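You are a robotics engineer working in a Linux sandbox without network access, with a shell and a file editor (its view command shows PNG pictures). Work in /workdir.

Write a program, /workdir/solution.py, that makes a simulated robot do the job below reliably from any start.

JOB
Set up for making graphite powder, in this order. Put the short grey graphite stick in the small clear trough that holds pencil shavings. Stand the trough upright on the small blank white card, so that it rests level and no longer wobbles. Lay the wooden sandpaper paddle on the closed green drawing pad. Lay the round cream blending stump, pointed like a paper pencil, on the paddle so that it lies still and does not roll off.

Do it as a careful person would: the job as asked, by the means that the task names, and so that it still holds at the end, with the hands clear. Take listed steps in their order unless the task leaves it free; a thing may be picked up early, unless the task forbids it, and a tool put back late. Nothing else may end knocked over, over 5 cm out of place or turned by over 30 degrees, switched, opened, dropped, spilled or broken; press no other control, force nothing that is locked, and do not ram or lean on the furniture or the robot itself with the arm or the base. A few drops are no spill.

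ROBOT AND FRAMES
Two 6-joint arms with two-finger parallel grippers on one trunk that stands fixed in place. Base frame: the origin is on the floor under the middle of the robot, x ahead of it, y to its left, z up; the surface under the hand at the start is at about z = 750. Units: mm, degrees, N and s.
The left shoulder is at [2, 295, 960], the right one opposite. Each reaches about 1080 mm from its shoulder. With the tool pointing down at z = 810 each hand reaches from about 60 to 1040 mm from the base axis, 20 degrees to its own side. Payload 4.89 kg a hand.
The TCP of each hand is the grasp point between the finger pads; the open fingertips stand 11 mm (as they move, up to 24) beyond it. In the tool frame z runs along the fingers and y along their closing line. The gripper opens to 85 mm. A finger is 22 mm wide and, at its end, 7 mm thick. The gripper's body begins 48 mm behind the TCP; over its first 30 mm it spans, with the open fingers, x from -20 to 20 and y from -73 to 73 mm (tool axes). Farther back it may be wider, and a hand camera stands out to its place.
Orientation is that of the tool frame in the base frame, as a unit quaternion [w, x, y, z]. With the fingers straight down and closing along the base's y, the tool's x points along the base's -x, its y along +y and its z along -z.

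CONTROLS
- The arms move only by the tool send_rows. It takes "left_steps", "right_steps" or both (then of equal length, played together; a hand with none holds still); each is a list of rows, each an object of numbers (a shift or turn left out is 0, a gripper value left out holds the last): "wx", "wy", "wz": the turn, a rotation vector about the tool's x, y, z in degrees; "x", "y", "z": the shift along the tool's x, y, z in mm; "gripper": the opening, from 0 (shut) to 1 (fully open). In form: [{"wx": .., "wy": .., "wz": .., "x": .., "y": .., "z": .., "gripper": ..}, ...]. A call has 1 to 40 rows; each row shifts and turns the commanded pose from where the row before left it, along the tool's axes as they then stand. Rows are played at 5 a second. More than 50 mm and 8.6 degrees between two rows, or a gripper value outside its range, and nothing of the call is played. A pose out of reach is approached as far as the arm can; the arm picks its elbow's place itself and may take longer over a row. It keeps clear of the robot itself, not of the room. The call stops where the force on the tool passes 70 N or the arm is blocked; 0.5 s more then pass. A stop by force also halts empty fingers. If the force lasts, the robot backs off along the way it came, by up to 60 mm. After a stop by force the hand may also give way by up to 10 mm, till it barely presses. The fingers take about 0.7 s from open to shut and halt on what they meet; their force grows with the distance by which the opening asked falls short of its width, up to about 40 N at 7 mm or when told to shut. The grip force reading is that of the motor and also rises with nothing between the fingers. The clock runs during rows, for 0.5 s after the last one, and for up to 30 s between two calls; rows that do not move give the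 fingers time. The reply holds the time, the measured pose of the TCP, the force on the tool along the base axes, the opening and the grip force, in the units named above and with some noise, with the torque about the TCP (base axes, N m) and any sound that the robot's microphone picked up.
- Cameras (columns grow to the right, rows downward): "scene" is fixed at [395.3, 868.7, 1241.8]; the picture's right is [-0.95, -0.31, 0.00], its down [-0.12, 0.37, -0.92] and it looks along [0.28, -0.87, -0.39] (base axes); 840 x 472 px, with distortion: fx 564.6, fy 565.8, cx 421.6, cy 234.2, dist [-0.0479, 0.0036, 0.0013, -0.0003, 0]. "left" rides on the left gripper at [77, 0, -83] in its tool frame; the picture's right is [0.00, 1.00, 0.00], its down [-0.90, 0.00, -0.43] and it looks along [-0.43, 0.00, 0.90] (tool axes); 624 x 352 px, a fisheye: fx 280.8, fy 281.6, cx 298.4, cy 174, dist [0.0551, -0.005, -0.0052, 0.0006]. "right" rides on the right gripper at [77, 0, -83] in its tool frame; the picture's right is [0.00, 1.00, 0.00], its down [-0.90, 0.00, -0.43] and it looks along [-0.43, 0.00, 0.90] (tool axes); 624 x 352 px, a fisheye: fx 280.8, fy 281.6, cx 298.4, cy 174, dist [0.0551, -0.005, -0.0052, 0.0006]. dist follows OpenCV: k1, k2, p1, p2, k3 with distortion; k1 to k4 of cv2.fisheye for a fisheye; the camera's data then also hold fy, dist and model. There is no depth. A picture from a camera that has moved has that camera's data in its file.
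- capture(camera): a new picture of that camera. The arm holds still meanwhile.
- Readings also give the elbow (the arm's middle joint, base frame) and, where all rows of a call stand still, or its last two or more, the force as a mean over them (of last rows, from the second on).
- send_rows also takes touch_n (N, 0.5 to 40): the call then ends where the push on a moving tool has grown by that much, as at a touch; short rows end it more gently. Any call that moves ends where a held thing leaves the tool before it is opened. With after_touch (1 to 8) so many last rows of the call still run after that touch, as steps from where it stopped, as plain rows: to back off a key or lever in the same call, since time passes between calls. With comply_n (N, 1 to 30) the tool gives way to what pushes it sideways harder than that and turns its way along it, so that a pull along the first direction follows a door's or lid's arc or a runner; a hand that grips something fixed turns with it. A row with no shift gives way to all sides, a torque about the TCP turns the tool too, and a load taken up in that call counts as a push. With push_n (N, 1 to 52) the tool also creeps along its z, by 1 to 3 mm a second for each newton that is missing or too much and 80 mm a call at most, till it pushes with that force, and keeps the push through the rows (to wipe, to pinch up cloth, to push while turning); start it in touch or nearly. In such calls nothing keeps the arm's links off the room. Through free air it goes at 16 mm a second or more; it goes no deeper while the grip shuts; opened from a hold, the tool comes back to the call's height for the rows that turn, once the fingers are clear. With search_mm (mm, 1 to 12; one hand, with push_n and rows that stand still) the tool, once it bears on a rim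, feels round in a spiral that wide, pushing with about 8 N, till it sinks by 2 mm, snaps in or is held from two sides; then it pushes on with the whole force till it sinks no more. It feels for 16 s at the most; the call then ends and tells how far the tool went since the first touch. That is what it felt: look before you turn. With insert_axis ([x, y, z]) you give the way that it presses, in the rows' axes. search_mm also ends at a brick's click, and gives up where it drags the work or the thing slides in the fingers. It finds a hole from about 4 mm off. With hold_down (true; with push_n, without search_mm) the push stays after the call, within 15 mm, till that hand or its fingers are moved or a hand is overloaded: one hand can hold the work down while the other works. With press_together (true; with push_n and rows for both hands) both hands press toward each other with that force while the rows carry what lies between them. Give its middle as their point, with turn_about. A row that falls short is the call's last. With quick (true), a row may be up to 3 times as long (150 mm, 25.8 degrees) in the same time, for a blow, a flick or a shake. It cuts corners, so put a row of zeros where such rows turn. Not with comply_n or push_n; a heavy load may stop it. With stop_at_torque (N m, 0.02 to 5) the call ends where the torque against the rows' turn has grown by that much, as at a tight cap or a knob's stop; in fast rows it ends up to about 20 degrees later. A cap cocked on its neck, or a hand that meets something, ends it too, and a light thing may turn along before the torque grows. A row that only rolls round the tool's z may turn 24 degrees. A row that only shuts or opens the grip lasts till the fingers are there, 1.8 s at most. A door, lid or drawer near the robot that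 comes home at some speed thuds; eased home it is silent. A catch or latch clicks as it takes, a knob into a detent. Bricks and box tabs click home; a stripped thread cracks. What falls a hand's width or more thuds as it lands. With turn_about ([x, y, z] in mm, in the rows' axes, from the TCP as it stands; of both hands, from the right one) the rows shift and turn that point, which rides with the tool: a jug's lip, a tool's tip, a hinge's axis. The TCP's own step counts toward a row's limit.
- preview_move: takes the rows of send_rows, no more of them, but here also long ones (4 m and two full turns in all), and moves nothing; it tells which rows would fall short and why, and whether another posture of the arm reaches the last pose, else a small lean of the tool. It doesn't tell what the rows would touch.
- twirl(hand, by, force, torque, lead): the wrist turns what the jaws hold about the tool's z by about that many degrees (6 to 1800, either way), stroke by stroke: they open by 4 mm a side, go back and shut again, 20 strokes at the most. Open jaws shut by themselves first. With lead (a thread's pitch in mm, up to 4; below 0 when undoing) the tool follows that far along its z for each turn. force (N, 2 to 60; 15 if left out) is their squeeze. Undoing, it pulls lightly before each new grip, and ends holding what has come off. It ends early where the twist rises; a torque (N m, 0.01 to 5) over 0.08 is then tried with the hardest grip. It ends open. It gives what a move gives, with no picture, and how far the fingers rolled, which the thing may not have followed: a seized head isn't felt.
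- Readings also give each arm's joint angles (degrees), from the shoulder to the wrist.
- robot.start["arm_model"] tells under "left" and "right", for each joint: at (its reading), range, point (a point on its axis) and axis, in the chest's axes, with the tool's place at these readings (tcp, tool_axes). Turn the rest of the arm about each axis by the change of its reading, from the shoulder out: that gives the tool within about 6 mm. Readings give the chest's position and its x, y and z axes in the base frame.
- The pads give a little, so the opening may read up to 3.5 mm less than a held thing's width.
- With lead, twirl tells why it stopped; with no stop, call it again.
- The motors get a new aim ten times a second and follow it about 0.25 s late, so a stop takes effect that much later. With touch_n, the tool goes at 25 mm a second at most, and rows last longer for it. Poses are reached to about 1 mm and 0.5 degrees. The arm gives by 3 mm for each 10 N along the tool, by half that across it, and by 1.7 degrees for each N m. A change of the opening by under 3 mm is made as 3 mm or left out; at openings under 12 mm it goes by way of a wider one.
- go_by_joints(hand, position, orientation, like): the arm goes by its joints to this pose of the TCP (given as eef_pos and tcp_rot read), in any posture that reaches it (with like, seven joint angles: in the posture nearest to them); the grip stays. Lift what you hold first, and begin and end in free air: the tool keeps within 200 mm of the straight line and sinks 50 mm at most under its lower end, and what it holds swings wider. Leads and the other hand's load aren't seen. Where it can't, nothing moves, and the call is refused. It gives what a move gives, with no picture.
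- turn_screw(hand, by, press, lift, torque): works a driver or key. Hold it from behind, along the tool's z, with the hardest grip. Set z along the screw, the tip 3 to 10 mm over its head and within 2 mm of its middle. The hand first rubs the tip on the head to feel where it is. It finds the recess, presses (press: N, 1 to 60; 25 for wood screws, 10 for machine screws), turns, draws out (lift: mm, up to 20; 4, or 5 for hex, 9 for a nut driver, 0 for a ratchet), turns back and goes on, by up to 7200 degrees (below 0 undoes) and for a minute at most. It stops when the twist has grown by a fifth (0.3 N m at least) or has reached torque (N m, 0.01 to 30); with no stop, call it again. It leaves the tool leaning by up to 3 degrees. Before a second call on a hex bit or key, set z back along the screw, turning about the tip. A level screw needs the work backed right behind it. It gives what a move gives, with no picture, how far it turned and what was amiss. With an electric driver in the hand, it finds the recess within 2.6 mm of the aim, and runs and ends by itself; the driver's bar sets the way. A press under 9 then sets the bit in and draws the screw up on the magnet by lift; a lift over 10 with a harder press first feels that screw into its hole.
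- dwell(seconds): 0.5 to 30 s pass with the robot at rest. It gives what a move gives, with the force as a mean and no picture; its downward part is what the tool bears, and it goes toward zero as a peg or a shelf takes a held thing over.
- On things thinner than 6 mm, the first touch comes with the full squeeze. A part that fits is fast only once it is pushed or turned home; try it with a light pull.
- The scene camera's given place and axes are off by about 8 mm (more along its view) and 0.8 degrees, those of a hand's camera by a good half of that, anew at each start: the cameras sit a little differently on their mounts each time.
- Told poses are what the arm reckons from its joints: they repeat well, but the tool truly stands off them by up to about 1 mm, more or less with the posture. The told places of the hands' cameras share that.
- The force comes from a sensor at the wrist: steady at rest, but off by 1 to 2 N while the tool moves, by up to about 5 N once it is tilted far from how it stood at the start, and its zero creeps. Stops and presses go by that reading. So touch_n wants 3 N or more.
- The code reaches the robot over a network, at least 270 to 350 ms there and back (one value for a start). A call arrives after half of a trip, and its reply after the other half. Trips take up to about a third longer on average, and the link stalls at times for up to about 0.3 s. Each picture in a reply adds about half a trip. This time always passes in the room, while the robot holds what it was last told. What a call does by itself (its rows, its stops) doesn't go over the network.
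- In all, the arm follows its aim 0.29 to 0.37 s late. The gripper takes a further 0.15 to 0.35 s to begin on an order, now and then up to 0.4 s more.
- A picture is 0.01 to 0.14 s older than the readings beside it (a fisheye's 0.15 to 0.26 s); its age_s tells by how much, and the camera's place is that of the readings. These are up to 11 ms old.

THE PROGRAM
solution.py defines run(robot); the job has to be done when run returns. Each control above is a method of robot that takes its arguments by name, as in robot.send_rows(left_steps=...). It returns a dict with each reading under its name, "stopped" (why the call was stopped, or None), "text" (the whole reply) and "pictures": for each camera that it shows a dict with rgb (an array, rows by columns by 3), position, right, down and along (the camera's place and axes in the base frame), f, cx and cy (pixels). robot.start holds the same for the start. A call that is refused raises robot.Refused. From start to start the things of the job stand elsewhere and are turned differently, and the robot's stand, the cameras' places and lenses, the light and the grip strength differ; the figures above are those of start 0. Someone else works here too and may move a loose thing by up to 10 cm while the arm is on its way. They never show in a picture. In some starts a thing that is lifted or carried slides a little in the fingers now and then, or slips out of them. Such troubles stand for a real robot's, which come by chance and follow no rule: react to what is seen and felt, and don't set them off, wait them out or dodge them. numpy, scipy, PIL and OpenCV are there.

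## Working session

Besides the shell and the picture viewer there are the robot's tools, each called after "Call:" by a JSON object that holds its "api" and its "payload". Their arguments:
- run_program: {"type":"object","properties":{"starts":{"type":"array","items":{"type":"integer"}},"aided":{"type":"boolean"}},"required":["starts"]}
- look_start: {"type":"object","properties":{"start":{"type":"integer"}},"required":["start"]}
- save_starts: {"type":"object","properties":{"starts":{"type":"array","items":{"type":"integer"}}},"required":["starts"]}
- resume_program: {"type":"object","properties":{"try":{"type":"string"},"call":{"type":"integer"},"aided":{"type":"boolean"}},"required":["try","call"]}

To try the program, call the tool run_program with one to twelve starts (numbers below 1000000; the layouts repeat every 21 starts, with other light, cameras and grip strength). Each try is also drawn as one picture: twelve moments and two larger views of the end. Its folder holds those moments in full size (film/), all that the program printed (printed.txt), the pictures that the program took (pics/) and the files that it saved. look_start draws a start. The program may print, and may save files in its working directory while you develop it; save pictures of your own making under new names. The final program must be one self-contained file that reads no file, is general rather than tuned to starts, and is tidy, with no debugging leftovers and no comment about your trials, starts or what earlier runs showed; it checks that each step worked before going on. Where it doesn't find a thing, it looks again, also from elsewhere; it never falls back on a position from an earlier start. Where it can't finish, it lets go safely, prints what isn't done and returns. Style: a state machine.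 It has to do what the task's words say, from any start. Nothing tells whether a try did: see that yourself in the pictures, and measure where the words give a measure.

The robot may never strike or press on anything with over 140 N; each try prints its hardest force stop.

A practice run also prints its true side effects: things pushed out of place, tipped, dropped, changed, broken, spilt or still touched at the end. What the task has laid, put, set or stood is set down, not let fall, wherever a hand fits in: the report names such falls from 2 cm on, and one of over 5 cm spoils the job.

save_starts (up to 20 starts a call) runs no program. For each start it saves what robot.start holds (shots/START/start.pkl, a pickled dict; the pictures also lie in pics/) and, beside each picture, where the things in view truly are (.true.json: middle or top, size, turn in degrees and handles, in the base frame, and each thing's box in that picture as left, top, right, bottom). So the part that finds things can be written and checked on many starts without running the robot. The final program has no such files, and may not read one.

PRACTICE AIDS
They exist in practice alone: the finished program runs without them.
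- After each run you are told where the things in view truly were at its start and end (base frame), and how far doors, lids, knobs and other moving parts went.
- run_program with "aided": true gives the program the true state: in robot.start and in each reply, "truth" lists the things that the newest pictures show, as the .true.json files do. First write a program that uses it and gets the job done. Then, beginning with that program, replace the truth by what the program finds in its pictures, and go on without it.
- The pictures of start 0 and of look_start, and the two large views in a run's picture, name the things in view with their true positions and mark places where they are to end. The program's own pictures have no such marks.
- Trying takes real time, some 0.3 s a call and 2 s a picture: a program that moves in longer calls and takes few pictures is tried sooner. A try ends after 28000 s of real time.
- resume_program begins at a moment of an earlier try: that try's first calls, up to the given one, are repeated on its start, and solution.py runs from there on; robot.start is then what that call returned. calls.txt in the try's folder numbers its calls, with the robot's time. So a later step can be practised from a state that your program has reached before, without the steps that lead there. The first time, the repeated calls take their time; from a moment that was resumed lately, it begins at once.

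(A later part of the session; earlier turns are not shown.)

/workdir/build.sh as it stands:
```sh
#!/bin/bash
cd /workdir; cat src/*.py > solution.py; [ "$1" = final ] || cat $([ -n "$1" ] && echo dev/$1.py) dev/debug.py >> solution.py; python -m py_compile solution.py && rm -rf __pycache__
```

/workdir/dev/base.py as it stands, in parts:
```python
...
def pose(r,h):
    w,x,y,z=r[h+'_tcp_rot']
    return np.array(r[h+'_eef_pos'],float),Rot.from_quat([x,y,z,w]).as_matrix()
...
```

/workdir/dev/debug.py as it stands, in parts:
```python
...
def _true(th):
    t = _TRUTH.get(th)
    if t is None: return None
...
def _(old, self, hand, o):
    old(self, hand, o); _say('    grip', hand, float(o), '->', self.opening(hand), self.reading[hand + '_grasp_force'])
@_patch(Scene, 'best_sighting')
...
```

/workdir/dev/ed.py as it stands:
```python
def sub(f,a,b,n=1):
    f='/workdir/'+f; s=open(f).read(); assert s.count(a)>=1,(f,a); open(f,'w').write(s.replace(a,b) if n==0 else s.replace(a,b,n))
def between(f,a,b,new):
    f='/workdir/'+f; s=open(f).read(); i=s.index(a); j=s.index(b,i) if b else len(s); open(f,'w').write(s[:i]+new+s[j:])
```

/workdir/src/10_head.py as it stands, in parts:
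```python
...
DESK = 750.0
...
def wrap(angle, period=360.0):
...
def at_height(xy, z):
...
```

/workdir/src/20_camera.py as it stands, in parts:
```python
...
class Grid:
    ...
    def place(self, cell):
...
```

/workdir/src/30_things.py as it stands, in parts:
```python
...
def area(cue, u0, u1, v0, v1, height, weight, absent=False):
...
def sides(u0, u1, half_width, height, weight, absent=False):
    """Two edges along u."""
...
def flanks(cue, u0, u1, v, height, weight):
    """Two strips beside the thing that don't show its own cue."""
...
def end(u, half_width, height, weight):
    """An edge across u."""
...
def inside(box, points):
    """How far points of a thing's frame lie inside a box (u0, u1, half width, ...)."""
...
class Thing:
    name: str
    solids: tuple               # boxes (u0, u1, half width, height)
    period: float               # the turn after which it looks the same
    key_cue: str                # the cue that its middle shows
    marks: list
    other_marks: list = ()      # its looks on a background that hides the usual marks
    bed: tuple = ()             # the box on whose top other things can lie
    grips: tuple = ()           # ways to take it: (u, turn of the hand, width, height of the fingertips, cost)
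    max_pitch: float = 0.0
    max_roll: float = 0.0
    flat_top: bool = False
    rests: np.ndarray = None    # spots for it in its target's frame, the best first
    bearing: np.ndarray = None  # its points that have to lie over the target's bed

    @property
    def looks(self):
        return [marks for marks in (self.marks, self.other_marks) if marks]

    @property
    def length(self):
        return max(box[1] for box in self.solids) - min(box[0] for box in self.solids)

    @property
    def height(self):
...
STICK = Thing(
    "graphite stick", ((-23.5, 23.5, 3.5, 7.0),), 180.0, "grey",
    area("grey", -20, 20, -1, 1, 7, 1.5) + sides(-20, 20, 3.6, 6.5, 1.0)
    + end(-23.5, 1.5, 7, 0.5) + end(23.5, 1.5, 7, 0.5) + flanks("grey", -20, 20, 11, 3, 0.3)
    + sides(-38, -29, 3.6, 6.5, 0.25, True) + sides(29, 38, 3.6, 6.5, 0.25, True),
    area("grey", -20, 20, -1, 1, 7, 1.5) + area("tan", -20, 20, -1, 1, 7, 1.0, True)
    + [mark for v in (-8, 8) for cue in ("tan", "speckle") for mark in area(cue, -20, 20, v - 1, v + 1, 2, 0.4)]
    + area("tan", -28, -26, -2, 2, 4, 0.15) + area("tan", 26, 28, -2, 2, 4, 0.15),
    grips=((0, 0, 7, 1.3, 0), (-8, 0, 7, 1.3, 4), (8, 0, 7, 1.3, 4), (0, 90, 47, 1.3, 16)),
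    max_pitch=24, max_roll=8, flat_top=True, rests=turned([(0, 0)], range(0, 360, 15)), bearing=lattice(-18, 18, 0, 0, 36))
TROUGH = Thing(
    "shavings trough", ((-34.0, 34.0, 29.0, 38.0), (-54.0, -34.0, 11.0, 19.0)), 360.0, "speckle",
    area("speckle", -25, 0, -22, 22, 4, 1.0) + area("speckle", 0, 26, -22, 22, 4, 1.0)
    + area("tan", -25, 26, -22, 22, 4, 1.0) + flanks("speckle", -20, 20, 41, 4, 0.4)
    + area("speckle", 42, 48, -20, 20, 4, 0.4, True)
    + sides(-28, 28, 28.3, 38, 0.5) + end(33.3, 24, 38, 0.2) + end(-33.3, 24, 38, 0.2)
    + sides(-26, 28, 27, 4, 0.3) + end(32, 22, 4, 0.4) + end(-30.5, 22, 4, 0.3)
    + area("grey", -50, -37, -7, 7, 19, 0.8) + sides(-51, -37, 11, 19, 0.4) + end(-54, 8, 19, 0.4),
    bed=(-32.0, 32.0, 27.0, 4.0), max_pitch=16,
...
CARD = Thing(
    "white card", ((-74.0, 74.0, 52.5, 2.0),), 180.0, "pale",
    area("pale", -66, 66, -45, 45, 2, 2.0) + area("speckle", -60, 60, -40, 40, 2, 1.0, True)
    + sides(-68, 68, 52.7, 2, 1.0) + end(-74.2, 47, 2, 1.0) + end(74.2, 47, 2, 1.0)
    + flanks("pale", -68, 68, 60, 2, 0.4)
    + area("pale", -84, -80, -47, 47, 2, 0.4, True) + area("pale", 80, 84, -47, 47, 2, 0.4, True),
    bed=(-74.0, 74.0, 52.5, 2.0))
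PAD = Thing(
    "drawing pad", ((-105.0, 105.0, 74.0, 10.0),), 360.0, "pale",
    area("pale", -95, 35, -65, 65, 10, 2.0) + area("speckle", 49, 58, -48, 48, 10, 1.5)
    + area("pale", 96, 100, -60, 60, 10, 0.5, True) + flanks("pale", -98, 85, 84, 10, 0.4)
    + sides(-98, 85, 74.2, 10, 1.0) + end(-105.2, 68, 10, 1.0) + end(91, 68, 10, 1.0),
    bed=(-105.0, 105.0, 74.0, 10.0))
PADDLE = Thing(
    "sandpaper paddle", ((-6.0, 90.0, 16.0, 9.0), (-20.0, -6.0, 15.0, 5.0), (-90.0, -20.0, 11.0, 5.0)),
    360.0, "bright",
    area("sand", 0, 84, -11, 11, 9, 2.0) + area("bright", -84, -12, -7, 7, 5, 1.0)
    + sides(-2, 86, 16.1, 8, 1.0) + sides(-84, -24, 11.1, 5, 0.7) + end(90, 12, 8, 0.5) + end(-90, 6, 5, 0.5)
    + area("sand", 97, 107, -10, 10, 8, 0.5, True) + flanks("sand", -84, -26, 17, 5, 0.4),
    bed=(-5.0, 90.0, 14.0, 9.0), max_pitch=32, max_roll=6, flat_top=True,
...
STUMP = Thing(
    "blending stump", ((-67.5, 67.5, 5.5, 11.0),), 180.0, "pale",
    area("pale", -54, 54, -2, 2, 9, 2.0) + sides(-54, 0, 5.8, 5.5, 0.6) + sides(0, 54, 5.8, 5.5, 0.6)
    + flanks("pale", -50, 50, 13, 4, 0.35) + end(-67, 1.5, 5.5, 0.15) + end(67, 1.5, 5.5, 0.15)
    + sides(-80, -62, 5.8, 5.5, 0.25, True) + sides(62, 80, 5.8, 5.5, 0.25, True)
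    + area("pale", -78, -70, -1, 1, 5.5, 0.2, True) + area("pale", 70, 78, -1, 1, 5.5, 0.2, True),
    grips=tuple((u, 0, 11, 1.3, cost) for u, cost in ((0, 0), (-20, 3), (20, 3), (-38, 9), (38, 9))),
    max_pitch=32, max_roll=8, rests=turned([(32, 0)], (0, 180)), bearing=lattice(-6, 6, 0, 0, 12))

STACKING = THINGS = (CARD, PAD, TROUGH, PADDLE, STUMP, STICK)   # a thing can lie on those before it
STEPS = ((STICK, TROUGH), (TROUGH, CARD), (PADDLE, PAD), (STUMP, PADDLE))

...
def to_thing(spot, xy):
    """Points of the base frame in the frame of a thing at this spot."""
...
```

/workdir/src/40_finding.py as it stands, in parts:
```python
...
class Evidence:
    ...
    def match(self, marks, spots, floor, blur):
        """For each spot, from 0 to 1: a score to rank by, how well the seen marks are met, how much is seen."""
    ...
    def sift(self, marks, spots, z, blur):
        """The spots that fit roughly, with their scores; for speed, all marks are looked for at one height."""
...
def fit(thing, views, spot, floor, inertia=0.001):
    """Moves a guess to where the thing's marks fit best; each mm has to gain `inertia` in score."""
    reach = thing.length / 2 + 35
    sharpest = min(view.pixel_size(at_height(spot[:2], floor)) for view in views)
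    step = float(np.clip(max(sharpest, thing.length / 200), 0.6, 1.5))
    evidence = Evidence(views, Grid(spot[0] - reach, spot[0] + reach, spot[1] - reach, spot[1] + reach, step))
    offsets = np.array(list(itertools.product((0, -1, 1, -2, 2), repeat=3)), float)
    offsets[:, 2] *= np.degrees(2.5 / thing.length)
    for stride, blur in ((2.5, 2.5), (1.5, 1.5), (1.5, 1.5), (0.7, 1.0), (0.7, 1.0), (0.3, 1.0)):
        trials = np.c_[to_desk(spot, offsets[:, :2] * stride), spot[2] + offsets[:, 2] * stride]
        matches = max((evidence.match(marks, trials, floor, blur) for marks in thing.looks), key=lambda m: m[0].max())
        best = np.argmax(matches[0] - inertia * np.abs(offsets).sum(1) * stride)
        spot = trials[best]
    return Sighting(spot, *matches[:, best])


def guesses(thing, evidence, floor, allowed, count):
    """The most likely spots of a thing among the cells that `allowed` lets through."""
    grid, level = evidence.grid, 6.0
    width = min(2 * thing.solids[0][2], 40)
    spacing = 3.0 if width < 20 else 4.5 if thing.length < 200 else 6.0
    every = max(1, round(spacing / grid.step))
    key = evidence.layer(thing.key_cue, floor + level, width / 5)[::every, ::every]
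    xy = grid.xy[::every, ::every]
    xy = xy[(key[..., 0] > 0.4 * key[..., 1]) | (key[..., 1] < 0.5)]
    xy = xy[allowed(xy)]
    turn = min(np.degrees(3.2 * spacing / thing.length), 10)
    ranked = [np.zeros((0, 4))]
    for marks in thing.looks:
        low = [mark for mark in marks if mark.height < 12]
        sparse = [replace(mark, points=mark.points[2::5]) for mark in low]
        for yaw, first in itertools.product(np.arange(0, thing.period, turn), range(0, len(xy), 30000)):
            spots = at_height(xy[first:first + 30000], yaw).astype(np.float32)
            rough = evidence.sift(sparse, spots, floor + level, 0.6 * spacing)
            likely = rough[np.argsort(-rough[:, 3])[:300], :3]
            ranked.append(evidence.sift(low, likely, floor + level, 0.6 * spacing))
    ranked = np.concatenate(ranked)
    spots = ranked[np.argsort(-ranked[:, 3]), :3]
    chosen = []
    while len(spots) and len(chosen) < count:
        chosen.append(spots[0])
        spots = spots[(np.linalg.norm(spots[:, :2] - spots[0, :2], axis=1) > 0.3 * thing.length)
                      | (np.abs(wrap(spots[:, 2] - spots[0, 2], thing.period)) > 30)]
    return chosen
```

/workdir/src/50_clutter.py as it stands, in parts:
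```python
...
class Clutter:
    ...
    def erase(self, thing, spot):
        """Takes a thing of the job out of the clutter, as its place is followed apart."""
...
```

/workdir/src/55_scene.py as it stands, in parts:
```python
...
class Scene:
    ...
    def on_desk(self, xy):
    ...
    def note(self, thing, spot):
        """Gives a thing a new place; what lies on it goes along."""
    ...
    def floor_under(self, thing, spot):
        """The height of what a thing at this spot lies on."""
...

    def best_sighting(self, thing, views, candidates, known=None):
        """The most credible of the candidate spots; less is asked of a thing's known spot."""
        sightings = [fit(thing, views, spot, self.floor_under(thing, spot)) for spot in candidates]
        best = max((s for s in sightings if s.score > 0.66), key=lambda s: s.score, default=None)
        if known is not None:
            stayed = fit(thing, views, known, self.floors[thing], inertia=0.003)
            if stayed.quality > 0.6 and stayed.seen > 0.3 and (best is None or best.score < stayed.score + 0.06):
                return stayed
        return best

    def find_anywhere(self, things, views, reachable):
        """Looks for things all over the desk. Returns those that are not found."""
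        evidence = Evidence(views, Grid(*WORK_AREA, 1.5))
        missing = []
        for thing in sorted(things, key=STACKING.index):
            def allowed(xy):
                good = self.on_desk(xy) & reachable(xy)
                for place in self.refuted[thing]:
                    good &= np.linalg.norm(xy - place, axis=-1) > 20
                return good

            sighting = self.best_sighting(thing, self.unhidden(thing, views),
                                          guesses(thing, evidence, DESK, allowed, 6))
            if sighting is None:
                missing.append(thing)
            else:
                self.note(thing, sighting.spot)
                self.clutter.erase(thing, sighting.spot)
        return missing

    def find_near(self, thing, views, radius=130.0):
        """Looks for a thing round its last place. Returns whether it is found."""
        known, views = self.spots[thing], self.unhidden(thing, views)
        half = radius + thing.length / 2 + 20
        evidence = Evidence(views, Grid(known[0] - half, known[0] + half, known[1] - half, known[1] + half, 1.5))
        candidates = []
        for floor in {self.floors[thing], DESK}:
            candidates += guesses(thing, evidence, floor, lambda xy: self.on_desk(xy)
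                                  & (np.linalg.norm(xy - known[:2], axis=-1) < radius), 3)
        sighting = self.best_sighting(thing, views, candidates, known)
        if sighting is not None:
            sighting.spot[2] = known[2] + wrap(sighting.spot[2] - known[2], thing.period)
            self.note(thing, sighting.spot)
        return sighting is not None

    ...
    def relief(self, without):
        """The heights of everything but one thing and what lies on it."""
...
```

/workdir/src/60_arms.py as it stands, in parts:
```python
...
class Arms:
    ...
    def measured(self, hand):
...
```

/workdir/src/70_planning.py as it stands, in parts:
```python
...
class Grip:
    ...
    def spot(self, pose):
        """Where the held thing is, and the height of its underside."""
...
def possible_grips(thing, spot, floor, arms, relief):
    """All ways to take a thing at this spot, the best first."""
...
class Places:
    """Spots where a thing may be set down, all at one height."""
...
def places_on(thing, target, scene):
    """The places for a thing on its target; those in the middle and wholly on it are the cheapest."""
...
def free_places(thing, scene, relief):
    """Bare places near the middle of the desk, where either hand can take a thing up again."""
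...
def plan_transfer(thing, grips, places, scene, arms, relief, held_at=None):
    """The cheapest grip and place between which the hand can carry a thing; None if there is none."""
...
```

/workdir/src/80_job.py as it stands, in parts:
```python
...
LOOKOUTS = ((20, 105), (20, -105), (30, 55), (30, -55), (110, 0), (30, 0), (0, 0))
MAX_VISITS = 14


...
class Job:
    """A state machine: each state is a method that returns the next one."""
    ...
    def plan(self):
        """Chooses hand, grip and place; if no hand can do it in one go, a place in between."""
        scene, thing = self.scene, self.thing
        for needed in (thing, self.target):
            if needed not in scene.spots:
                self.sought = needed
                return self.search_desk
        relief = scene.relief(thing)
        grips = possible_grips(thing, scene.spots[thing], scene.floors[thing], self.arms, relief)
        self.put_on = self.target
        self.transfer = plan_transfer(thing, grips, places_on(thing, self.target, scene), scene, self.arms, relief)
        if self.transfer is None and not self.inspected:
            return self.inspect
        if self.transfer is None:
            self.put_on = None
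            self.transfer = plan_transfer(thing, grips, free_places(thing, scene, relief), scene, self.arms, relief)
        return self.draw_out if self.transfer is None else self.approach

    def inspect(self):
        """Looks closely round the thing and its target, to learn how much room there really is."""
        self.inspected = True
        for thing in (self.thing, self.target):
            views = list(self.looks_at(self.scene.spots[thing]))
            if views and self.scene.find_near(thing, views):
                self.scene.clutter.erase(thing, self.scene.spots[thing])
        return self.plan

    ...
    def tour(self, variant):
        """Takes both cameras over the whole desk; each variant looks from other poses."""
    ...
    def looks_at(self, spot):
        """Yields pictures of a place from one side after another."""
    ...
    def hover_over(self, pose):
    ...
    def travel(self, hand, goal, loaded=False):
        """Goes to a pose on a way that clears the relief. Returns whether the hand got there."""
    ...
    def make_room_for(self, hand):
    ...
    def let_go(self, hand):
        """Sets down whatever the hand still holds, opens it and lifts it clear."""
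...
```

```bash
cd /workdir && python - <<'E'
import sys; sys.path.insert(0,'/workdir/dev')
from ed import *
f='src/30_things.py'
sub(f,"    other_marks: list = ()      # its looks on a background that hides the usual marks\n","    least_quality: float        # how well the marks have to be met\n")
between(f,"    @property\n    def looks","    @property\n    def length","")
between(f,'''    area("grey", -20, 20, -1, 1, 7, 1.5) + area("tan"''',"    grips=((0, 0, 7","")
sub(f,"sides(29, 38, 3.6, 6.5, 0.25, True),","sides(29, 38, 3.6, 6.5, 0.25, True), 0.68,")
sub(f,"end(-54, 8, 19, 0.4),","end(-54, 8, 19, 0.4), 0.6,")
sub(f,"47, 2, 0.4, True),\n    bed","47, 2, 0.4, True), 0.75,\n    bed")
sub(f,"end(91, 68, 10, 1.0),","end(91, 68, 10, 1.0), 0.68,")
sub(f,"17, 5, 0.4),","17, 5, 0.4), 0.7,")
sub(f,"5.5, 0.2, True),\n    grips","5.5, 0.2, True), 0.72,\n    grips")
sub(f,'flanks("pale", -50, 50, 13, 4, 0.35)','flanks("pale", -50, 50, 13, 4, 0.55)')
sub(f,"\nSTACKING = THINGS",'''STICK_IN_SHAVINGS = replace(STICK, marks=(
    area("grey", -20, 20, -1, 1, 7, 1.5) + area("tan", -20, 20, -1, 1, 7, 1.0, True)
    + [mark for v in (-8, 8) for cue in ("tan", "speckle") for mark in area(cue, -20, 20, v - 1, v + 1, 2, 0.4)]
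    + area("tan", -28, -26, -2, 2, 4, 0.15) + area("tan", 26, 28, -2, 2, 4, 0.15)))

STACKING = THINGS''')
f='src/40_finding.py'
sub(f,"max((evidence.match(marks, trials, floor, blur) for marks in thing.looks), key=lambda m: m[0].max())","evidence.match(thing.marks, trials, floor, blur)")
between(f,"    ranked = [np.zeros((0, 4))]","    ranked = np.concatenate(ranked)",'''    low = [mark for mark in thing.marks if mark.height < 12]
    sparse = [replace(mark, points=mark.points[2::5]) for mark in low]
    ranked = [np.zeros((0, 4))]
    for yaw, first in itertools.product(np.arange(0, thing.period, turn), range(0, len(xy), 30000)):
        spots = at_height(xy[first:first + 30000], yaw).astype(np.float32)
        rough = evidence.sift(sparse, spots, floor + level, 0.6 * spacing)
        likely = rough[np.argsort(-rough[:, 3])[:300], :3]
        ranked.append(evidence.sift(low, likely, floor + level, 0.6 * spacing))
''')
f='src/55_scene.py'
between(f,"    def best_sighting","    def find_anywhere",'''    def in_trough(self, xy):
        return TROUGH in self.spots and inside(TROUGH.bed, to_thing(self.spots[TROUGH], xy)) > 0

    def fit(self, thing, views, spot, **options):
        look = STICK_IN_SHAVINGS if thing is STICK and self.in_trough(spot[:2]) else thing
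        return fit(look, views, spot, self.floor_under(thing, spot), **options)

    def best_sighting(self, thing, views, candidates, known=None):
        """The most credible of the candidate spots; less is asked of a thing's known spot."""
        sightings = [self.fit(thing, views, spot) for spot in candidates]
        best = max((s for s in sightings if s.quality > thing.least_quality and s.seen > 0.5),
                   key=lambda s: s.score, default=None)
        if known is not None:
            stayed = self.fit(thing, views, known, inertia=0.003)
            if (stayed.quality > thing.least_quality - 0.06 and stayed.seen > 0.3
                    and (best is None or best.score < stayed.score + 0.06)):
                return stayed
        return best

    def candidates(self, thing, evidence, floor, allowed, count):
        spots = guesses(thing, evidence, floor, lambda xy: self.on_desk(xy) & allowed(xy), count)
        if thing is STICK:
            spots += guesses(STICK_IN_SHAVINGS, evidence, floor, lambda xy: self.in_trough(xy) & allowed(xy), 1)
        return spots

''')
sub(f,"good = self.on_desk(xy) & reachable(xy)","good = reachable(xy)")
sub(f,"guesses(thing, evidence, DESK, allowed, 6)","self.candidates(thing, evidence, DESK, allowed, 6)")
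sub(f,"""guesses(thing, evidence, floor, lambda xy: self.on_desk(xy)
                                  & (np.linalg.norm(xy - known[:2], axis=-1) < radius), 3)""","""self.candidates(thing, evidence, floor,
                                          lambda xy: np.linalg.norm(xy - known[:2], axis=-1) < radius, 3)""")
sub('src/30_things.py',"(0, 90, 47, 1.3, 16)","(0, 90, 47, 1.3, 8)")
f='src/80_job.py'
between(f,"        self.put_on = self.target\n","    def inspect",'''        direct = plan_transfer(thing, grips, places_on(thing, self.target, scene), scene, self.arms, relief)
        self.transfer, self.put_on = direct, self.target
        if direct is not None and direct.grip.cost < AWKWARD:
            return self.approach
        if not self.inspected:
            return self.inspect
        relay = plan_transfer(thing, grips, free_places(thing, scene, relief), scene, self.arms, relief)
        if relay is not None and (direct is None or relay.grip.cost < direct.grip.cost - 8):
            self.transfer, self.put_on = relay, None
        return self.draw_out if self.transfer is None else self.approach

''')
sub(f,"MAX_VISITS = 14\n","AWKWARD = 15.0      # a grip that costs more is only used after a closer look\nMAX_VISITS = 14\n")
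sub(f,"""        for thing in (self.thing, self.target):
            views = list(self.looks_at(self.scene.spots[thing]))
            if views and self.scene.find_near(thing, views):
                self.scene.clutter.erase(thing, self.scene.spots[thing])
        return self.plan""","""        views = list(self.looks_at(self.scene.spots[self.thing]))
        if views and not self.scene.find_near(self.thing, views):
            self.sought = self.thing
            return self.search_near
        return self.plan""")
sub(f,"round the thing and its target, to","round the thing, to")
E
cat > dev/place.py <<'E'

def _choose(self):
    sc = self.scene
    if not hasattr(self, 'todo'):
        sheet = sc.clutter.grid.xy[(sc.clutter.heights == 0) & (sc.clutter.desk > 0)]
        T = {t['name']: t for l in _LOG for t in l['truth'] or []}; c = np.array(T['sketch sheet']['centre'][:2])
        self.todo = [(STUMP, np.r_[c + (-80, 45), 20]), (STICK, np.r_[sc.spots[CARD][:2], 30]), (PADDLE, np.r_[c + (70, 40), 100]), 'tour',
                     (STUMP, np.r_[sc.spots[PAD][:2], 60]), (STICK, np.r_[c + (-90, 0), 70]), (TROUGH, np.r_[c + (-100, 65), 0]), (PADDLE, np.r_[sc.spots[CARD][:2], 20]), 'tour',
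                     (STUMP, np.r_[sc.spots[PAD][:2] + (0, 40), 150]), (STICK, np.r_[sc.spots[PAD][:2] - (0, 30), 150]), (STUMP, np.r_[c + (-10, 100), 0]), 'tour']
    if not self.todo: return None
    job = self.todo.pop(0)
    if job == 'tour':
        self.now = 'tour'; self.tour(0); return self.choose_step
    self.thing, spot = job; self.put_on = None
    rel = sc.relief(self.thing); g = possible_grips(self.thing, sc.spots[self.thing], sc.floors[self.thing], self.arms, rel)
    self.transfer = plan_transfer(self.thing, g, Places(spot[None], np.zeros(1), sc.floor_under(self.thing, spot)), sc, self.arms, rel)
    return self.approach if self.transfer else self.choose_step
def _approach(self):
    grip = self.transfer.grip; self.make_room_for(grip.hand); self.arms.grip(grip.hand, grip.opening)
    self.travel(grip.hand, self.hover_over(self.transfer.pick)); self.look(grip.hand)
    self.scene.note(self.thing, _true(self.thing)); return self.grasp
def _verify(self):
    self.arms.grip(self.transfer.grip.hand, 85); self.look(self.transfer.grip.hand)
    self.now = 'look'
    for v in itertools.islice(self.looks_at(self.scene.spots[self.thing]), 2): pass
    self.scene.note(self.thing, _true(self.thing)); return self.choose_step
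Job.choose_step, Job.approach, Job.verify = _choose, _approach, _verify
for _k in ('plan', 'recover', 'put_back'): setattr(Job, _k, lambda self: None)
E
./build.sh place
```

```text
(no output)
```

Call:
{"api": "run_program", "payload": {"starts": [7,8,6], "aided": true}}

```text
start 7: the program ran to its end; ended at 199 s after 80 calls; force stops 0; side effects: none; picture: runs/010_start7/film.png
truly, at the start (base frame, mm): graphite stick middle [484.0, -456.0, 753.0], turned 25.0 degrees; shavings tray middle [588.0, -326.0, 769.0], turned -77.0 degrees; small mount board middle [522.0, -167.0, 751.0], turned 135.0 degrees; sandpaper lead pointer middle [747.0, -338.0, 754.0], turned -178.0 degrees; drawing pad middle [520.0, 297.0, 755.0], turned -177.0 degrees; blending stump middle [841.0, 339.0, 755.0], turned 176.0 degrees; sharpener crank middle [625.0, -676.0, 830.0], turned to 90.0 degrees (shut 0.0, open 360.0); battery eraser middle [784.0, -194.0, 759.0], turned -6.0 degrees; eraser button middle [804.0, -196.0, 769.0], slid to -0.0 (shut 0.0, open 2.0); block eraser middle [750.0, -125.0, 756.0], turned 10.0 degrees; shading study middle [830.0, -445.0, 751.0], turned -2.0 degrees; drawing pencil middle [807.0, 120.0, 754.0], turned 71.0 degrees; drawing pencil middle [798.0, 4.0, 753.0], turned -1.0 degrees; drawing pencil middle [803.0, -4.0, 753.0], turned -1.0 degrees; drawing pencil middle [805.0, -11.0, 753.0], turned -1.0 degrees; sketch sheet middle [825.0, 158.0, 750.0], its own corners [[676.0, 263.0, 750.0], [677.0, 53.0, 750.0], [974.0, 53.0, 750.0], [973.0, 263.0, 750.0]], 100% lying open
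truly, at the end (base frame, mm): graphite stick middle [524.0, -167.0, 755.0], turned -60.0 degrees; shavings tray middle [588.0, -326.0, 769.0], turned -77.0 degrees; small mount board middle [522.0, -167.0, 751.0], turned 135.0 degrees; sandpaper lead pointer middle [747.0, -339.0, 754.0], turned -177.0 degrees; drawing pad middle [520.0, 297.0, 755.0], turned -177.0 degrees; blending stump middle [746.0, 203.0, 756.0], turned 20.0 degrees; battery eraser middle [784.0, -194.0, 759.0], turned -6.0 degrees; shading study middle [830.0, -445.0, 751.0], turned -2.0 degrees; eraser button middle [804.0, -196.0, 769.0], slid to -0.0 (shut 0.0, open 2.0); eraser nib middle [845.0, -201.0, 759.0], turned to -0.0 degrees (shut 0.0, open 360.0); block eraser middle [750.0, -125.0, 756.0], turned 10.0 degrees; right desk drawer middle [600.0, -220.0, 654.0], slid to 0.0 (shut 0.0, open 330.0); kneaded eraser middle [865.0, -120.0, 756.0]; sharpener crank middle [625.0, -676.0, 830.0], turned to 90.0 degrees (shut 0.0, open 360.0); drawing pencil middle [1050.0, -320.0, 836.0], turned -90.0 degrees; drawing pencil middle [1050.0, -292.0, 845.0], turned -90.0 degrees
truly, parts that move: sharpener crank turns from 0 (shut) to 360 (open) degrees: 90 at the start, 90 to 90 on the way, 90 at the end; eraser button slides from 0 (shut) to 2 (open) mm: -0 at the start, -0 to -0 on the way, -0 at the end; lamp switch turns from -9 (shut) to 9 (open) degrees: 9 at the start, 9 to 9 on the way, 9 at the end; eraser nib turns from 0 (shut) to 360 (open) degrees: -0 at the start, -0 to -0 on the way, -0 at the end; spray button slides from 0 (shut) to 6 (open) mm: -0 at the start, -0 to -0 on the way, -0 at the end; right desk drawer slides from 0 (shut) to 330 (open) mm: 0 at the start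, 0 to 0 on the way, 0 at the end
states 19 {} pics 25

start 8: the program ran to its end; ended at 75 s after 30 calls; force stops 0; side effects: stump is still touched; picture: runs/010_start8/film.png
truly, at the start (base frame, mm): graphite stick middle [669.0, -123.0, 753.0], turned -177.0 degrees; shavings tray middle [489.0, -226.0, 769.0], turned -179.0 degrees; small mount board middle [541.0, -74.0, 751.0], turned -95.0 degrees; sandpaper lead pointer middle [737.0, -275.0, 754.0], turned -180.0 degrees; drawing pad middle [510.0, 203.0, 755.0], turned 103.0 degrees; blending stump middle [789.0, 461.0, 755.0], turned -168.0 degrees; drawing pencil middle [798.0, 54.0, 753.0], turned -1.0 degrees; drawing pencil middle [803.0, 46.0, 753.0], turned -1.0 degrees; drawing pencil middle [805.0, 38.0, 753.0], turned -1.0 degrees; drawing pencil middle [807.0, 170.0, 754.0], turned 71.0 degrees; block eraser middle [750.0, -75.0, 756.0], turned 10.0 degrees; sketch sheet middle [825.0, 208.0, 750.0], its own corners [[676.0, 312.0, 750.0], [677.0, 102.0, 750.0], [974.0, 103.0, 750.0], [973.0, 313.0, 750.0]], 100% lying open; yellow artificial flower bunch middle [894.0, 70.0, 782.0], turned -90.0 degrees; blue artificial flower bunch middle [897.0, 58.0, 784.0], turned -90.0 degrees; sharpener crank middle [625.0, -627.0, 830.0], turned to 90.0 degrees (shut 0.0, open 360.0); paper slip middle [872.0, 95.0, 750.0], its own corners [[900.0, 101.0, 750.0], [843.0, 100.0, 750.0], [843.0, 90.0, 750.0], [900.0, 90.0, 750.0]], 100% lying open
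truly, at the end (base frame, mm): graphite stick middle [669.0, -123.0, 753.0], turned -177.0 degrees; shavings tray middle [489.0, -226.0, 769.0], turned -179.0 degrees; small mount board middle [541.0, -74.0, 751.0], turned -95.0 degrees; sandpaper lead pointer middle [737.0, -275.0, 754.0], turned -180.0 degrees; drawing pad middle [510.0, 203.0, 755.0], turned 103.0 degrees; blending stump middle [790.0, 460.0, 773.0], turned -161.0 degrees; blending brush middle [830.0, 500.0, 754.0], turned 0.0 degrees; sketch sheet middle [825.0, 208.0, 750.0], its own corners [[676.0, 312.0, 750.0], [677.0, 102.0, 750.0], [974.0, 103.0, 750.0], [973.0, 313.0, 750.0]], 100% lying open; left desk drawer middle [600.0, 570.0, 654.0], slid to 0.0 (shut 0.0, open 330.0); drawing pencil middle [807.0, 170.0, 754.0], turned 71.0 degrees; ruler middle [820.0, 760.0, 751.0], turned -2.0 degrees; sharpener crank middle [625.0, -627.0, 830.0], turned to 90.0 degrees (shut 0.0, open 360.0); paper slip middle [872.0, 95.0, 750.0], its own corners [[900.0, 101.0, 750.0], [843.0, 100.0, 750.0], [843.0, 90.0, 750.0], [900.0, 90.0, 750.0]], 100% lying open; desk lamp middle [1135.0, 640.0, 961.0], turned -90.0 degrees; yellow artificial flower bunch middle [894.0, 70.0, 782.0], turned -90.0 degrees; red artificial flower bunch middle [911.0, 76.0, 783.0], turned -90.0 degrees
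truly, parts that move: sharpener crank turns from 0 (shut) to 360 (open) degrees: 90 at the start, 90 to 90 on the way, 90 at the end; lamp arm turns from 0 (shut) to -70 (open) degrees: -0 at the start, -0 to -0 on the way, -0 at the end; lamp switch turns from -9 (shut) to 9 (open) degrees: 9 at the start, 9 to 9 on the way, 9 at the end; right desk drawer slides from 0 (shut) to 330 (open) mm: 0 at the start, 0 to 0 on the way, 0 at the end; left desk drawer slides from 0 (shut) to 330 (open) mm: 0 at the start, 0 to 0 on the way, 0 at the end; lamp head turns from 0 (shut) to 45 (open) degrees: -0 at the start, -0 to -0 on the way, -0 at the end; spray button slides from 0 (shut) to 6 (open) mm: -0 at the start, -0 to -0 on the way, -0 at the end; eraser button slides from 0 (shut) to 2 (open) mm: -0 at the start, -0 to -0 on the way, -0 at the end
states 7 {'put_back': 1} pics 17

start 6: the program ran to its end; ended at 75 s after 30 calls; force stops 0; side effects: stump is still touched; picture: runs/010_start6/film.png
truly, at the start (base frame, mm): graphite stick middle [496.0, -302.0, 753.0], turned -90.0 degrees; shavings tray middle [427.0, -122.0, 769.0], turned 91.0 degrees; small mount board middle [592.0, 60.0, 751.0], turned -59.0 degrees; sandpaper lead pointer middle [685.0, -232.0, 754.0], turned 84.0 degrees; drawing pad middle [465.0, 317.0, 755.0], turned 161.0 degrees; blending stump middle [696.0, 378.0, 755.0], turned -15.0 degrees; drawing pencil middle [807.0, 170.0, 754.0], turned 71.0 degrees; sketch sheet middle [825.0, 208.0, 750.0], its own corners [[676.0, 312.0, 750.0], [677.0, 102.0, 750.0], [974.0, 103.0, 750.0], [973.0, 313.0, 750.0]], 100% lying open; drawing pencil middle [798.0, 54.0, 753.0], turned -1.0 degrees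; drawing pencil middle [803.0, 46.0, 753.0], turned -1.0 degrees; drawing pencil middle [805.0, 38.0, 753.0], turned -1.0 degrees; battery eraser middle [784.0, -144.0, 759.0], turned -6.0 degrees; yellow artificial flower bunch middle [894.0, 70.0, 782.0], turned -90.0 degrees; eraser button middle [804.0, -147.0, 769.0], slid to -0.0 (shut 0.0, open 2.0); blue artificial flower bunch middle [897.0, 58.0, 784.0], turned -90.0 degrees; sharpener crank middle [625.0, -627.0, 830.0], turned to 90.0 degrees (shut 0.0, open 360.0)
truly, at the end (base frame, mm): graphite stick middle [496.0, -302.0, 753.0], turned -90.0 degrees; shavings tray middle [427.0, -122.0, 769.0], turned 91.0 degrees; small mount board middle [592.0, 60.0, 751.0], turned -59.0 degrees; sandpaper lead pointer middle [685.0, -232.0, 754.0], turned 84.0 degrees; drawing pad middle [465.0, 317.0, 755.0], turned 161.0 degrees; blending stump middle [696.0, 376.0, 773.0], turned 13.0 degrees; blending brush middle [830.0, 500.0, 754.0], turned 0.0 degrees; sketch sheet middle [825.0, 208.0, 750.0], its own corners [[676.0, 312.0, 750.0], [677.0, 102.0, 750.0], [974.0, 103.0, 750.0], [973.0, 313.0, 750.0]], 100% lying open; drawing pencil middle [807.0, 170.0, 754.0], turned 71.0 degrees; left desk drawer middle [600.0, 570.0, 654.0], slid to 0.0 (shut 0.0, open 330.0); sharpener crank middle [625.0, -627.0, 830.0], turned to 90.0 degrees (shut 0.0, open 360.0); paper slip middle [872.0, 95.0, 750.0], its own corners [[900.0, 101.0, 750.0], [843.0, 100.0, 750.0], [843.0, 90.0, 750.0], [900.0, 90.0, 750.0]], 100% lying open; drawing pencil middle [798.0, 54.0, 753.0], turned -1.0 degrees; drawing pencil middle [803.0, 46.0, 753.0], turned -1.0 degrees; drawing pencil middle [805.0, 38.0, 753.0], turned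 -1.0 degrees; yellow artificial flower bunch middle [894.0, 70.0, 782.0], turned -90.0 degrees
truly, parts that move: eraser button slides from 0 (shut) to 2 (open) mm: -0 at the start, -0 to -0 on the way, -0 at the end; sharpener crank turns from 0 (shut) to 360 (open) degrees: 90 at the start, 90 to 90 on the way, 90 at the end; lamp switch turns from -9 (shut) to 9 (open) degrees: 9 at the start, 9 to 9 on the way, 9 at the end; right desk drawer slides from 0 (shut) to 330 (open) mm: 0 at the start, 0 to 0 on the way, 0 at the end; left desk drawer slides from 0 (shut) to 330 (open) mm: 0 at the start, 0 to 0 on the way, 0 at the end; lamp head turns from 0 (shut) to 45 (open) degrees: -0 at the start, -0 to -0 on the way, -0 at the end; spray button slides from 0 (shut) to 6 (open) mm: -0 at the start, -0 to -0 on the way, -0 at the end; eraser nib turns from 0 (shut) to 360 (open) degrees: -0 at the start, -0 to -0 on the way, -0 at the end
states 7 {'put_back': 1} pics 17
```

```bash
cd /workdir && for s in 8 6; do tail -7 runs/010_start$s/out.txt | cut -c1-420; done; tail -12 runs/010_start7/out.txt | cut -c1-420
```

```text
    move left ok [786.8 460.2 847.1  11.8   8.    0. ] top 1020.0 err [-0.5 -0.2 -0.3 -0.   0.1 -0.1]  
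grasp blending stump t 58.0 pic 17
    grip left 7.0 -> 11.1 19.8
lift blending stump t 72.6 pic 17
carry blending stump t 74.4 pic 17
put_back blending stump t 74.4 pic 17
{'survey': 11.0, 'choose_step': 0.7, 'approach': 0.1, 'grasp': 0.0, 'lift': 0.0, 'carry': 0.0, 'put_back': 0.0}
grasp blending stump t 58.5 pic 17
    move left SHORT [ 696.   378.   845.8 -195.     0.     0. ] top 845.8 err [ 1.8 -1.8  0.4 27.6  0.2 -0.5]  [0.1, -0.2, -0.3]
    grip left 7.0 -> 11.2 18.1
lift blending stump t 72.6 pic 17
carry blending stump t 74.4 pic 17
put_back blending stump t 74.4 pic 17
{'survey': 10.8, 'choose_step': 1.0, 'approach': 0.1, 'grasp': 0.0, 'lift': 0.0, 'carry': 0.0, 'put_back': 0.0}
    grip right 85.0 -> 85.3 0.0
choose_step graphite stick t 166.0 pic 24
approach sandpaper paddle t 166.0 pic 24
    move right ok [ 360. -600. 1000.  -20.    0.    0.] top 1000.0 err [-0.5 -0.7 -0.9  0.3  0.1  0.2]  
    grip left 52.0 -> 52.5 0.1
    move left ok [ 722.1 -336.9  829.1    2.8   32.    -6. ] top 1000.0 err [-2.3 -0.   2.3 -0.3 -0.3  0. ]  
grasp sandpaper paddle t 186.5 pic 25
    grip left 28.0 -> 31.3 4.7
    grip left 52.0 -> 52.5 0.0
plan sandpaper paddle t 199.2 pic 25
    plan left u 15 open 52 cost 28.3 39.5 [ 722.1 -336.9  779.1    2.8   32.    -6. ] [890.5 223.5 779.1 -80.   32.    0. ] RELAY
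{'survey': 10.9, 'choose_step': 2.1, 'approach': 0.4, 'grasp': 0.0, 'lift': 0.0, 'carry': 0.1, 'set_down': 0.0, 'verify': 0.5, 'plan': 0.0}
```

```bash
cd /workdir && python - <<'E'
import sys; sys.path.insert(0,'/workdir/dev')
from ed import *
f='dev/place.py'
sub(f,"self.scene.note(self.thing, _true(self.thing))","_note(self)",0)
sub(f,"def _approach","def _note(self):\n    t = _true(self.thing); k = self.scene.spots[self.thing]; t[2] = k[2] + wrap(t[2] - k[2], self.thing.period); self.scene.note(self.thing, t)\ndef _approach")
sub(f,"(PADDLE, np.r_[c + (70, 40), 100]), ","")
sub(f,"for _k in ('plan', 'recover', 'put_back'): setattr(Job, _k, lambda self: None)","for _k in ('plan', 'recover', 'put_back'): setattr(Job, _k, lambda self: (self.let_go(self.transfer.grip.hand), self.choose_step)[1])\nMAX_VISITS = 50")
sub(f,"(TROUGH, np.r_[c + (-100, 65), 0]), ","")
sub('dev/debug.py',"self.reading[hand + '_grasp_force'])","self.reading[hand + '_grasp_force'], 'err', (self.measured(hand) - self.pose[hand]), 'F', self.reading[hand + '_wrist_force'])")
E
./build.sh place
```

```text
(no output)
```

Call:
{"api": "run_program", "payload": {"starts": [7,8,6], "aided": true}}

```text
start 7: the program ran to its end; ended at 676 s after 284 calls; force stops 0; side effects: none; picture: runs/011_start7/film.png
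truly, at the start (base frame, mm): graphite stick middle [484.0, -456.0, 753.0], turned 25.0 degrees; shavings tray middle [588.0, -326.0, 769.0], turned -77.0 degrees; small mount board middle [522.0, -167.0, 751.0], turned 135.0 degrees; sandpaper lead pointer middle [747.0, -338.0, 754.0], turned -178.0 degrees; drawing pad middle [520.0, 297.0, 755.0], turned -177.0 degrees; blending stump middle [841.0, 339.0, 755.0], turned 176.0 degrees; sharpener crank middle [625.0, -676.0, 830.0], turned to 90.0 degrees (shut 0.0, open 360.0); battery eraser middle [784.0, -194.0, 759.0], turned -6.0 degrees; eraser button middle [804.0, -196.0, 769.0], slid to -0.0 (shut 0.0, open 2.0); block eraser middle [750.0, -125.0, 756.0], turned 10.0 degrees; shading study middle [830.0, -445.0, 751.0], turned -2.0 degrees; drawing pencil middle [807.0, 120.0, 754.0], turned 71.0 degrees; drawing pencil middle [798.0, 4.0, 753.0], turned -1.0 degrees; drawing pencil middle [803.0, -4.0, 753.0], turned -1.0 degrees; drawing pencil middle [805.0, -11.0, 753.0], turned -1.0 degrees; sketch sheet middle [825.0, 158.0, 750.0], its own corners [[676.0, 263.0, 750.0], [677.0, 53.0, 750.0], [974.0, 53.0, 750.0], [973.0, 263.0, 750.0]], 100% lying open
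truly, at the end (base frame, mm): graphite stick middle [522.0, 266.0, 763.0], turned 60.0 degrees; shavings tray middle [588.0, -326.0, 769.0], turned -77.0 degrees; small mount board middle [522.0, -167.0, 751.0], turned 135.0 degrees; sandpaper lead pointer middle [526.0, -168.0, 756.0], turned 23.0 degrees; drawing pad middle [520.0, 297.0, 755.0], turned -177.0 degrees; blending stump middle [814.0, 257.0, 755.0], turned 0.0 degrees; block eraser middle [750.0, -125.0, 756.0], turned 10.0 degrees; battery eraser middle [784.0, -194.0, 759.0], turned -6.0 degrees; eraser button middle [804.0, -196.0, 769.0], slid to -0.0 (shut 0.0, open 2.0); drawing pencil middle [805.0, -11.0, 753.0], turned -1.0 degrees; drawing pencil middle [798.0, 4.0, 753.0], turned -1.0 degrees; drawing pencil middle [803.0, -4.0, 753.0], turned -1.0 degrees; blending brush middle [830.0, 450.0, 754.0], turned 0.0 degrees; kneaded eraser middle [865.0, -120.0, 756.0]; blue artificial flower bunch middle [897.0, 8.0, 784.0], turned -90.0 degrees; yellow artificial flower bunch middle [894.0, 20.0, 782.0], turned -90.0 degrees
truly, parts that move: sharpener crank turns from 0 (shut) to 360 (open) degrees: 90 at the start, 90 to 90 on the way, 90 at the end; eraser button slides from 0 (shut) to 2 (open) mm: -0 at the start, -0 to -0 on the way, -0 at the end; lamp switch turns from -9 (shut) to 9 (open) degrees: 9 at the start, 9 to 9 on the way, 9 at the end; eraser nib turns from 0 (shut) to 360 (open) degrees: -0 at the start, -0 to -0 on the way, -0 at the end; spray button slides from 0 (shut) to 6 (open) mm: -0 at the start, -0 to -0 on the way, -0 at the end
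states 61 {'choose_step': 12, 'approach': 8, 'grasp': 8, 'lift': 8, 'carry': 8, 'set_down': 8, 'verify': 8} pics 90

start 8: the program ran to its end; ended at 593 s after 282 calls; force stops 0; side effects: none; picture: runs/011_start8/film.png
truly, at the start (base frame, mm): graphite stick middle [669.0, -123.0, 753.0], turned -177.0 degrees; shavings tray middle [489.0, -226.0, 769.0], turned -179.0 degrees; small mount board middle [541.0, -74.0, 751.0], turned -95.0 degrees; sandpaper lead pointer middle [737.0, -275.0, 754.0], turned -180.0 degrees; drawing pad middle [510.0, 203.0, 755.0], turned 103.0 degrees; blending stump middle [789.0, 461.0, 755.0], turned -168.0 degrees; drawing pencil middle [798.0, 54.0, 753.0], turned -1.0 degrees; drawing pencil middle [803.0, 46.0, 753.0], turned -1.0 degrees; drawing pencil middle [805.0, 38.0, 753.0], turned -1.0 degrees; drawing pencil middle [807.0, 170.0, 754.0], turned 71.0 degrees; block eraser middle [750.0, -75.0, 756.0], turned 10.0 degrees; sketch sheet middle [825.0, 208.0, 750.0], its own corners [[676.0, 312.0, 750.0], [677.0, 102.0, 750.0], [974.0, 103.0, 750.0], [973.0, 313.0, 750.0]], 100% lying open; yellow artificial flower bunch middle [894.0, 70.0, 782.0], turned -90.0 degrees; blue artificial flower bunch middle [897.0, 58.0, 784.0], turned -90.0 degrees; sharpener crank middle [625.0, -627.0, 830.0], turned to 90.0 degrees (shut 0.0, open 360.0); paper slip middle [872.0, 95.0, 750.0], its own corners [[900.0, 101.0, 750.0], [843.0, 100.0, 750.0], [843.0, 90.0, 750.0], [900.0, 90.0, 750.0]], 100% lying open
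truly, at the end (base frame, mm): graphite stick middle [511.0, 172.0, 763.0], turned -120.0 degrees; shavings tray middle [489.0, -226.0, 769.0], turned -179.0 degrees; small mount board middle [541.0, -74.0, 751.0], turned -95.0 degrees; sandpaper lead pointer middle [541.0, -74.0, 756.0], turned 20.0 degrees; drawing pad middle [510.0, 203.0, 755.0], turned 103.0 degrees; blending stump middle [815.0, 309.0, 756.0], turned 180.0 degrees; block eraser middle [750.0, -75.0, 756.0], turned 10.0 degrees; battery eraser middle [784.0, -144.0, 759.0], turned -6.0 degrees; eraser button middle [804.0, -147.0, 769.0], slid to -0.0 (shut 0.0, open 2.0); right desk drawer middle [600.0, -170.0, 654.0], slid to 0.0 (shut 0.0, open 330.0); left desk drawer middle [600.0, 570.0, 654.0], slid to 0.0 (shut 0.0, open 330.0); eraser nib middle [845.0, -151.0, 759.0], turned to -0.0 degrees (shut 0.0, open 360.0); blending brush middle [830.0, 500.0, 754.0], turned 0.0 degrees; drawing pencil middle [805.0, 38.0, 753.0], turned -1.0 degrees; drawing pencil middle [803.0, 46.0, 753.0], turned -1.0 degrees; drawing pencil middle [798.0, 54.0, 753.0], turned -1.0 degrees
truly, parts that move: sharpener crank turns from 0 (shut) to 360 (open) degrees: 90 at the start, 90 to 90 on the way, 90 at the end; lamp arm turns from 0 (shut) to -70 (open) degrees: -0 at the start, -0 to -0 on the way, -0 at the end; lamp switch turns from -9 (shut) to 9 (open) degrees: 9 at the start, 9 to 9 on the way, 9 at the end; right desk drawer slides from 0 (shut) to 330 (open) mm: 0 at the start, 0 to 0 on the way, 0 at the end; left desk drawer slides from 0 (shut) to 330 (open) mm: 0 at the start, 0 to 0 on the way, 0 at the end; lamp head turns from 0 (shut) to 45 (open) degrees: -0 at the start, -0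 to -0 on the way, -0 at the end; spray button slides from 0 (shut) to 6 (open) mm: -0 at the start, -0 to -0 on the way, -0 at the end; eraser button slides from 0 (shut) to 2 (open) mm: -0 at the start, -0 to -0 on the way, -0 at the end
states 61 {'choose_step': 12, 'approach': 8, 'grasp': 8, 'lift': 8, 'carry': 8, 'set_down': 8, 'verify': 8} pics 90

start 6: the program ran to its end; ended at 638 s after 284 calls; force stops 0; side effects: none; picture: runs/011_start6/film.png
truly, at the start (base frame, mm): graphite stick middle [496.0, -302.0, 753.0], turned -90.0 degrees; shavings tray middle [427.0, -122.0, 769.0], turned 91.0 degrees; small mount board middle [592.0, 60.0, 751.0], turned -59.0 degrees; sandpaper lead pointer middle [685.0, -232.0, 754.0], turned 84.0 degrees; drawing pad middle [465.0, 317.0, 755.0], turned 161.0 degrees; blending stump middle [696.0, 378.0, 755.0], turned -15.0 degrees; drawing pencil middle [807.0, 170.0, 754.0], turned 71.0 degrees; sketch sheet middle [825.0, 208.0, 750.0], its own corners [[676.0, 312.0, 750.0], [677.0, 102.0, 750.0], [974.0, 103.0, 750.0], [973.0, 313.0, 750.0]], 100% lying open; drawing pencil middle [798.0, 54.0, 753.0], turned -1.0 degrees; drawing pencil middle [803.0, 46.0, 753.0], turned -1.0 degrees; drawing pencil middle [805.0, 38.0, 753.0], turned -1.0 degrees; battery eraser middle [784.0, -144.0, 759.0], turned -6.0 degrees; yellow artificial flower bunch middle [894.0, 70.0, 782.0], turned -90.0 degrees; eraser button middle [804.0, -147.0, 769.0], slid to -0.0 (shut 0.0, open 2.0); blue artificial flower bunch middle [897.0, 58.0, 784.0], turned -90.0 degrees; sharpener crank middle [625.0, -627.0, 830.0], turned to 90.0 degrees (shut 0.0, open 360.0)
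truly, at the end (base frame, mm): graphite stick middle [467.0, 287.0, 763.0], turned 60.0 degrees; shavings tray middle [427.0, -122.0, 769.0], turned 91.0 degrees; small mount board middle [592.0, 60.0, 751.0], turned -59.0 degrees; sandpaper lead pointer middle [593.0, 60.0, 756.0], turned 20.0 degrees; drawing pad middle [465.0, 317.0, 755.0], turned 161.0 degrees; blending stump middle [815.0, 306.0, 756.0], turned 180.0 degrees; block eraser middle [750.0, -75.0, 756.0], turned 10.0 degrees; battery eraser middle [784.0, -144.0, 759.0], turned -6.0 degrees; eraser button middle [804.0, -147.0, 769.0], slid to -0.0 (shut 0.0, open 2.0); right desk drawer middle [600.0, -170.0, 654.0], slid to 0.0 (shut 0.0, open 330.0); left desk drawer middle [600.0, 570.0, 654.0], slid to 0.0 (shut 0.0, open 330.0); blending brush middle [830.0, 500.0, 754.0], turned 0.0 degrees; drawing pencil middle [805.0, 38.0, 753.0], turned -1.0 degrees; drawing pencil middle [803.0, 46.0, 753.0], turned -1.0 degrees; drawing pencil middle [798.0, 54.0, 753.0], turned -1.0 degrees; kneaded eraser middle [865.0, -70.0, 756.0]
truly, parts that move: eraser button slides from 0 (shut) to 2 (open) mm: -0 at the start, -0 to -0 on the way, -0 at the end; sharpener crank turns from 0 (shut) to 360 (open) degrees: 90 at the start, 90 to 90 on the way, 90 at the end; lamp switch turns from -9 (shut) to 9 (open) degrees: 9 at the start, 9 to 9 on the way, 9 at the end; right desk drawer slides from 0 (shut) to 330 (open) mm: 0 at the start, 0 to 0 on the way, 0 at the end; left desk drawer slides from 0 (shut) to 330 (open) mm: 0 at the start, 0 to 0 on the way, 0 at the end; lamp head turns from 0 (shut) to 45 (open) degrees: -0 at the start, -0 to -0 on the way, -0 at the end; spray button slides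 from 0 (shut) to 6 (open) mm: -0 at the start, -0 to -0 on the way, -0 at the end; eraser nib turns from 0 (shut) to 360 (open) degrees: -0 at the start, -0 to -0 on the way, -0 at the end
states 61 {'choose_step': 12, 'approach': 8, 'grasp': 8, 'lift': 8, 'carry': 8, 'set_down': 8, 'verify': 8} pics 90
```

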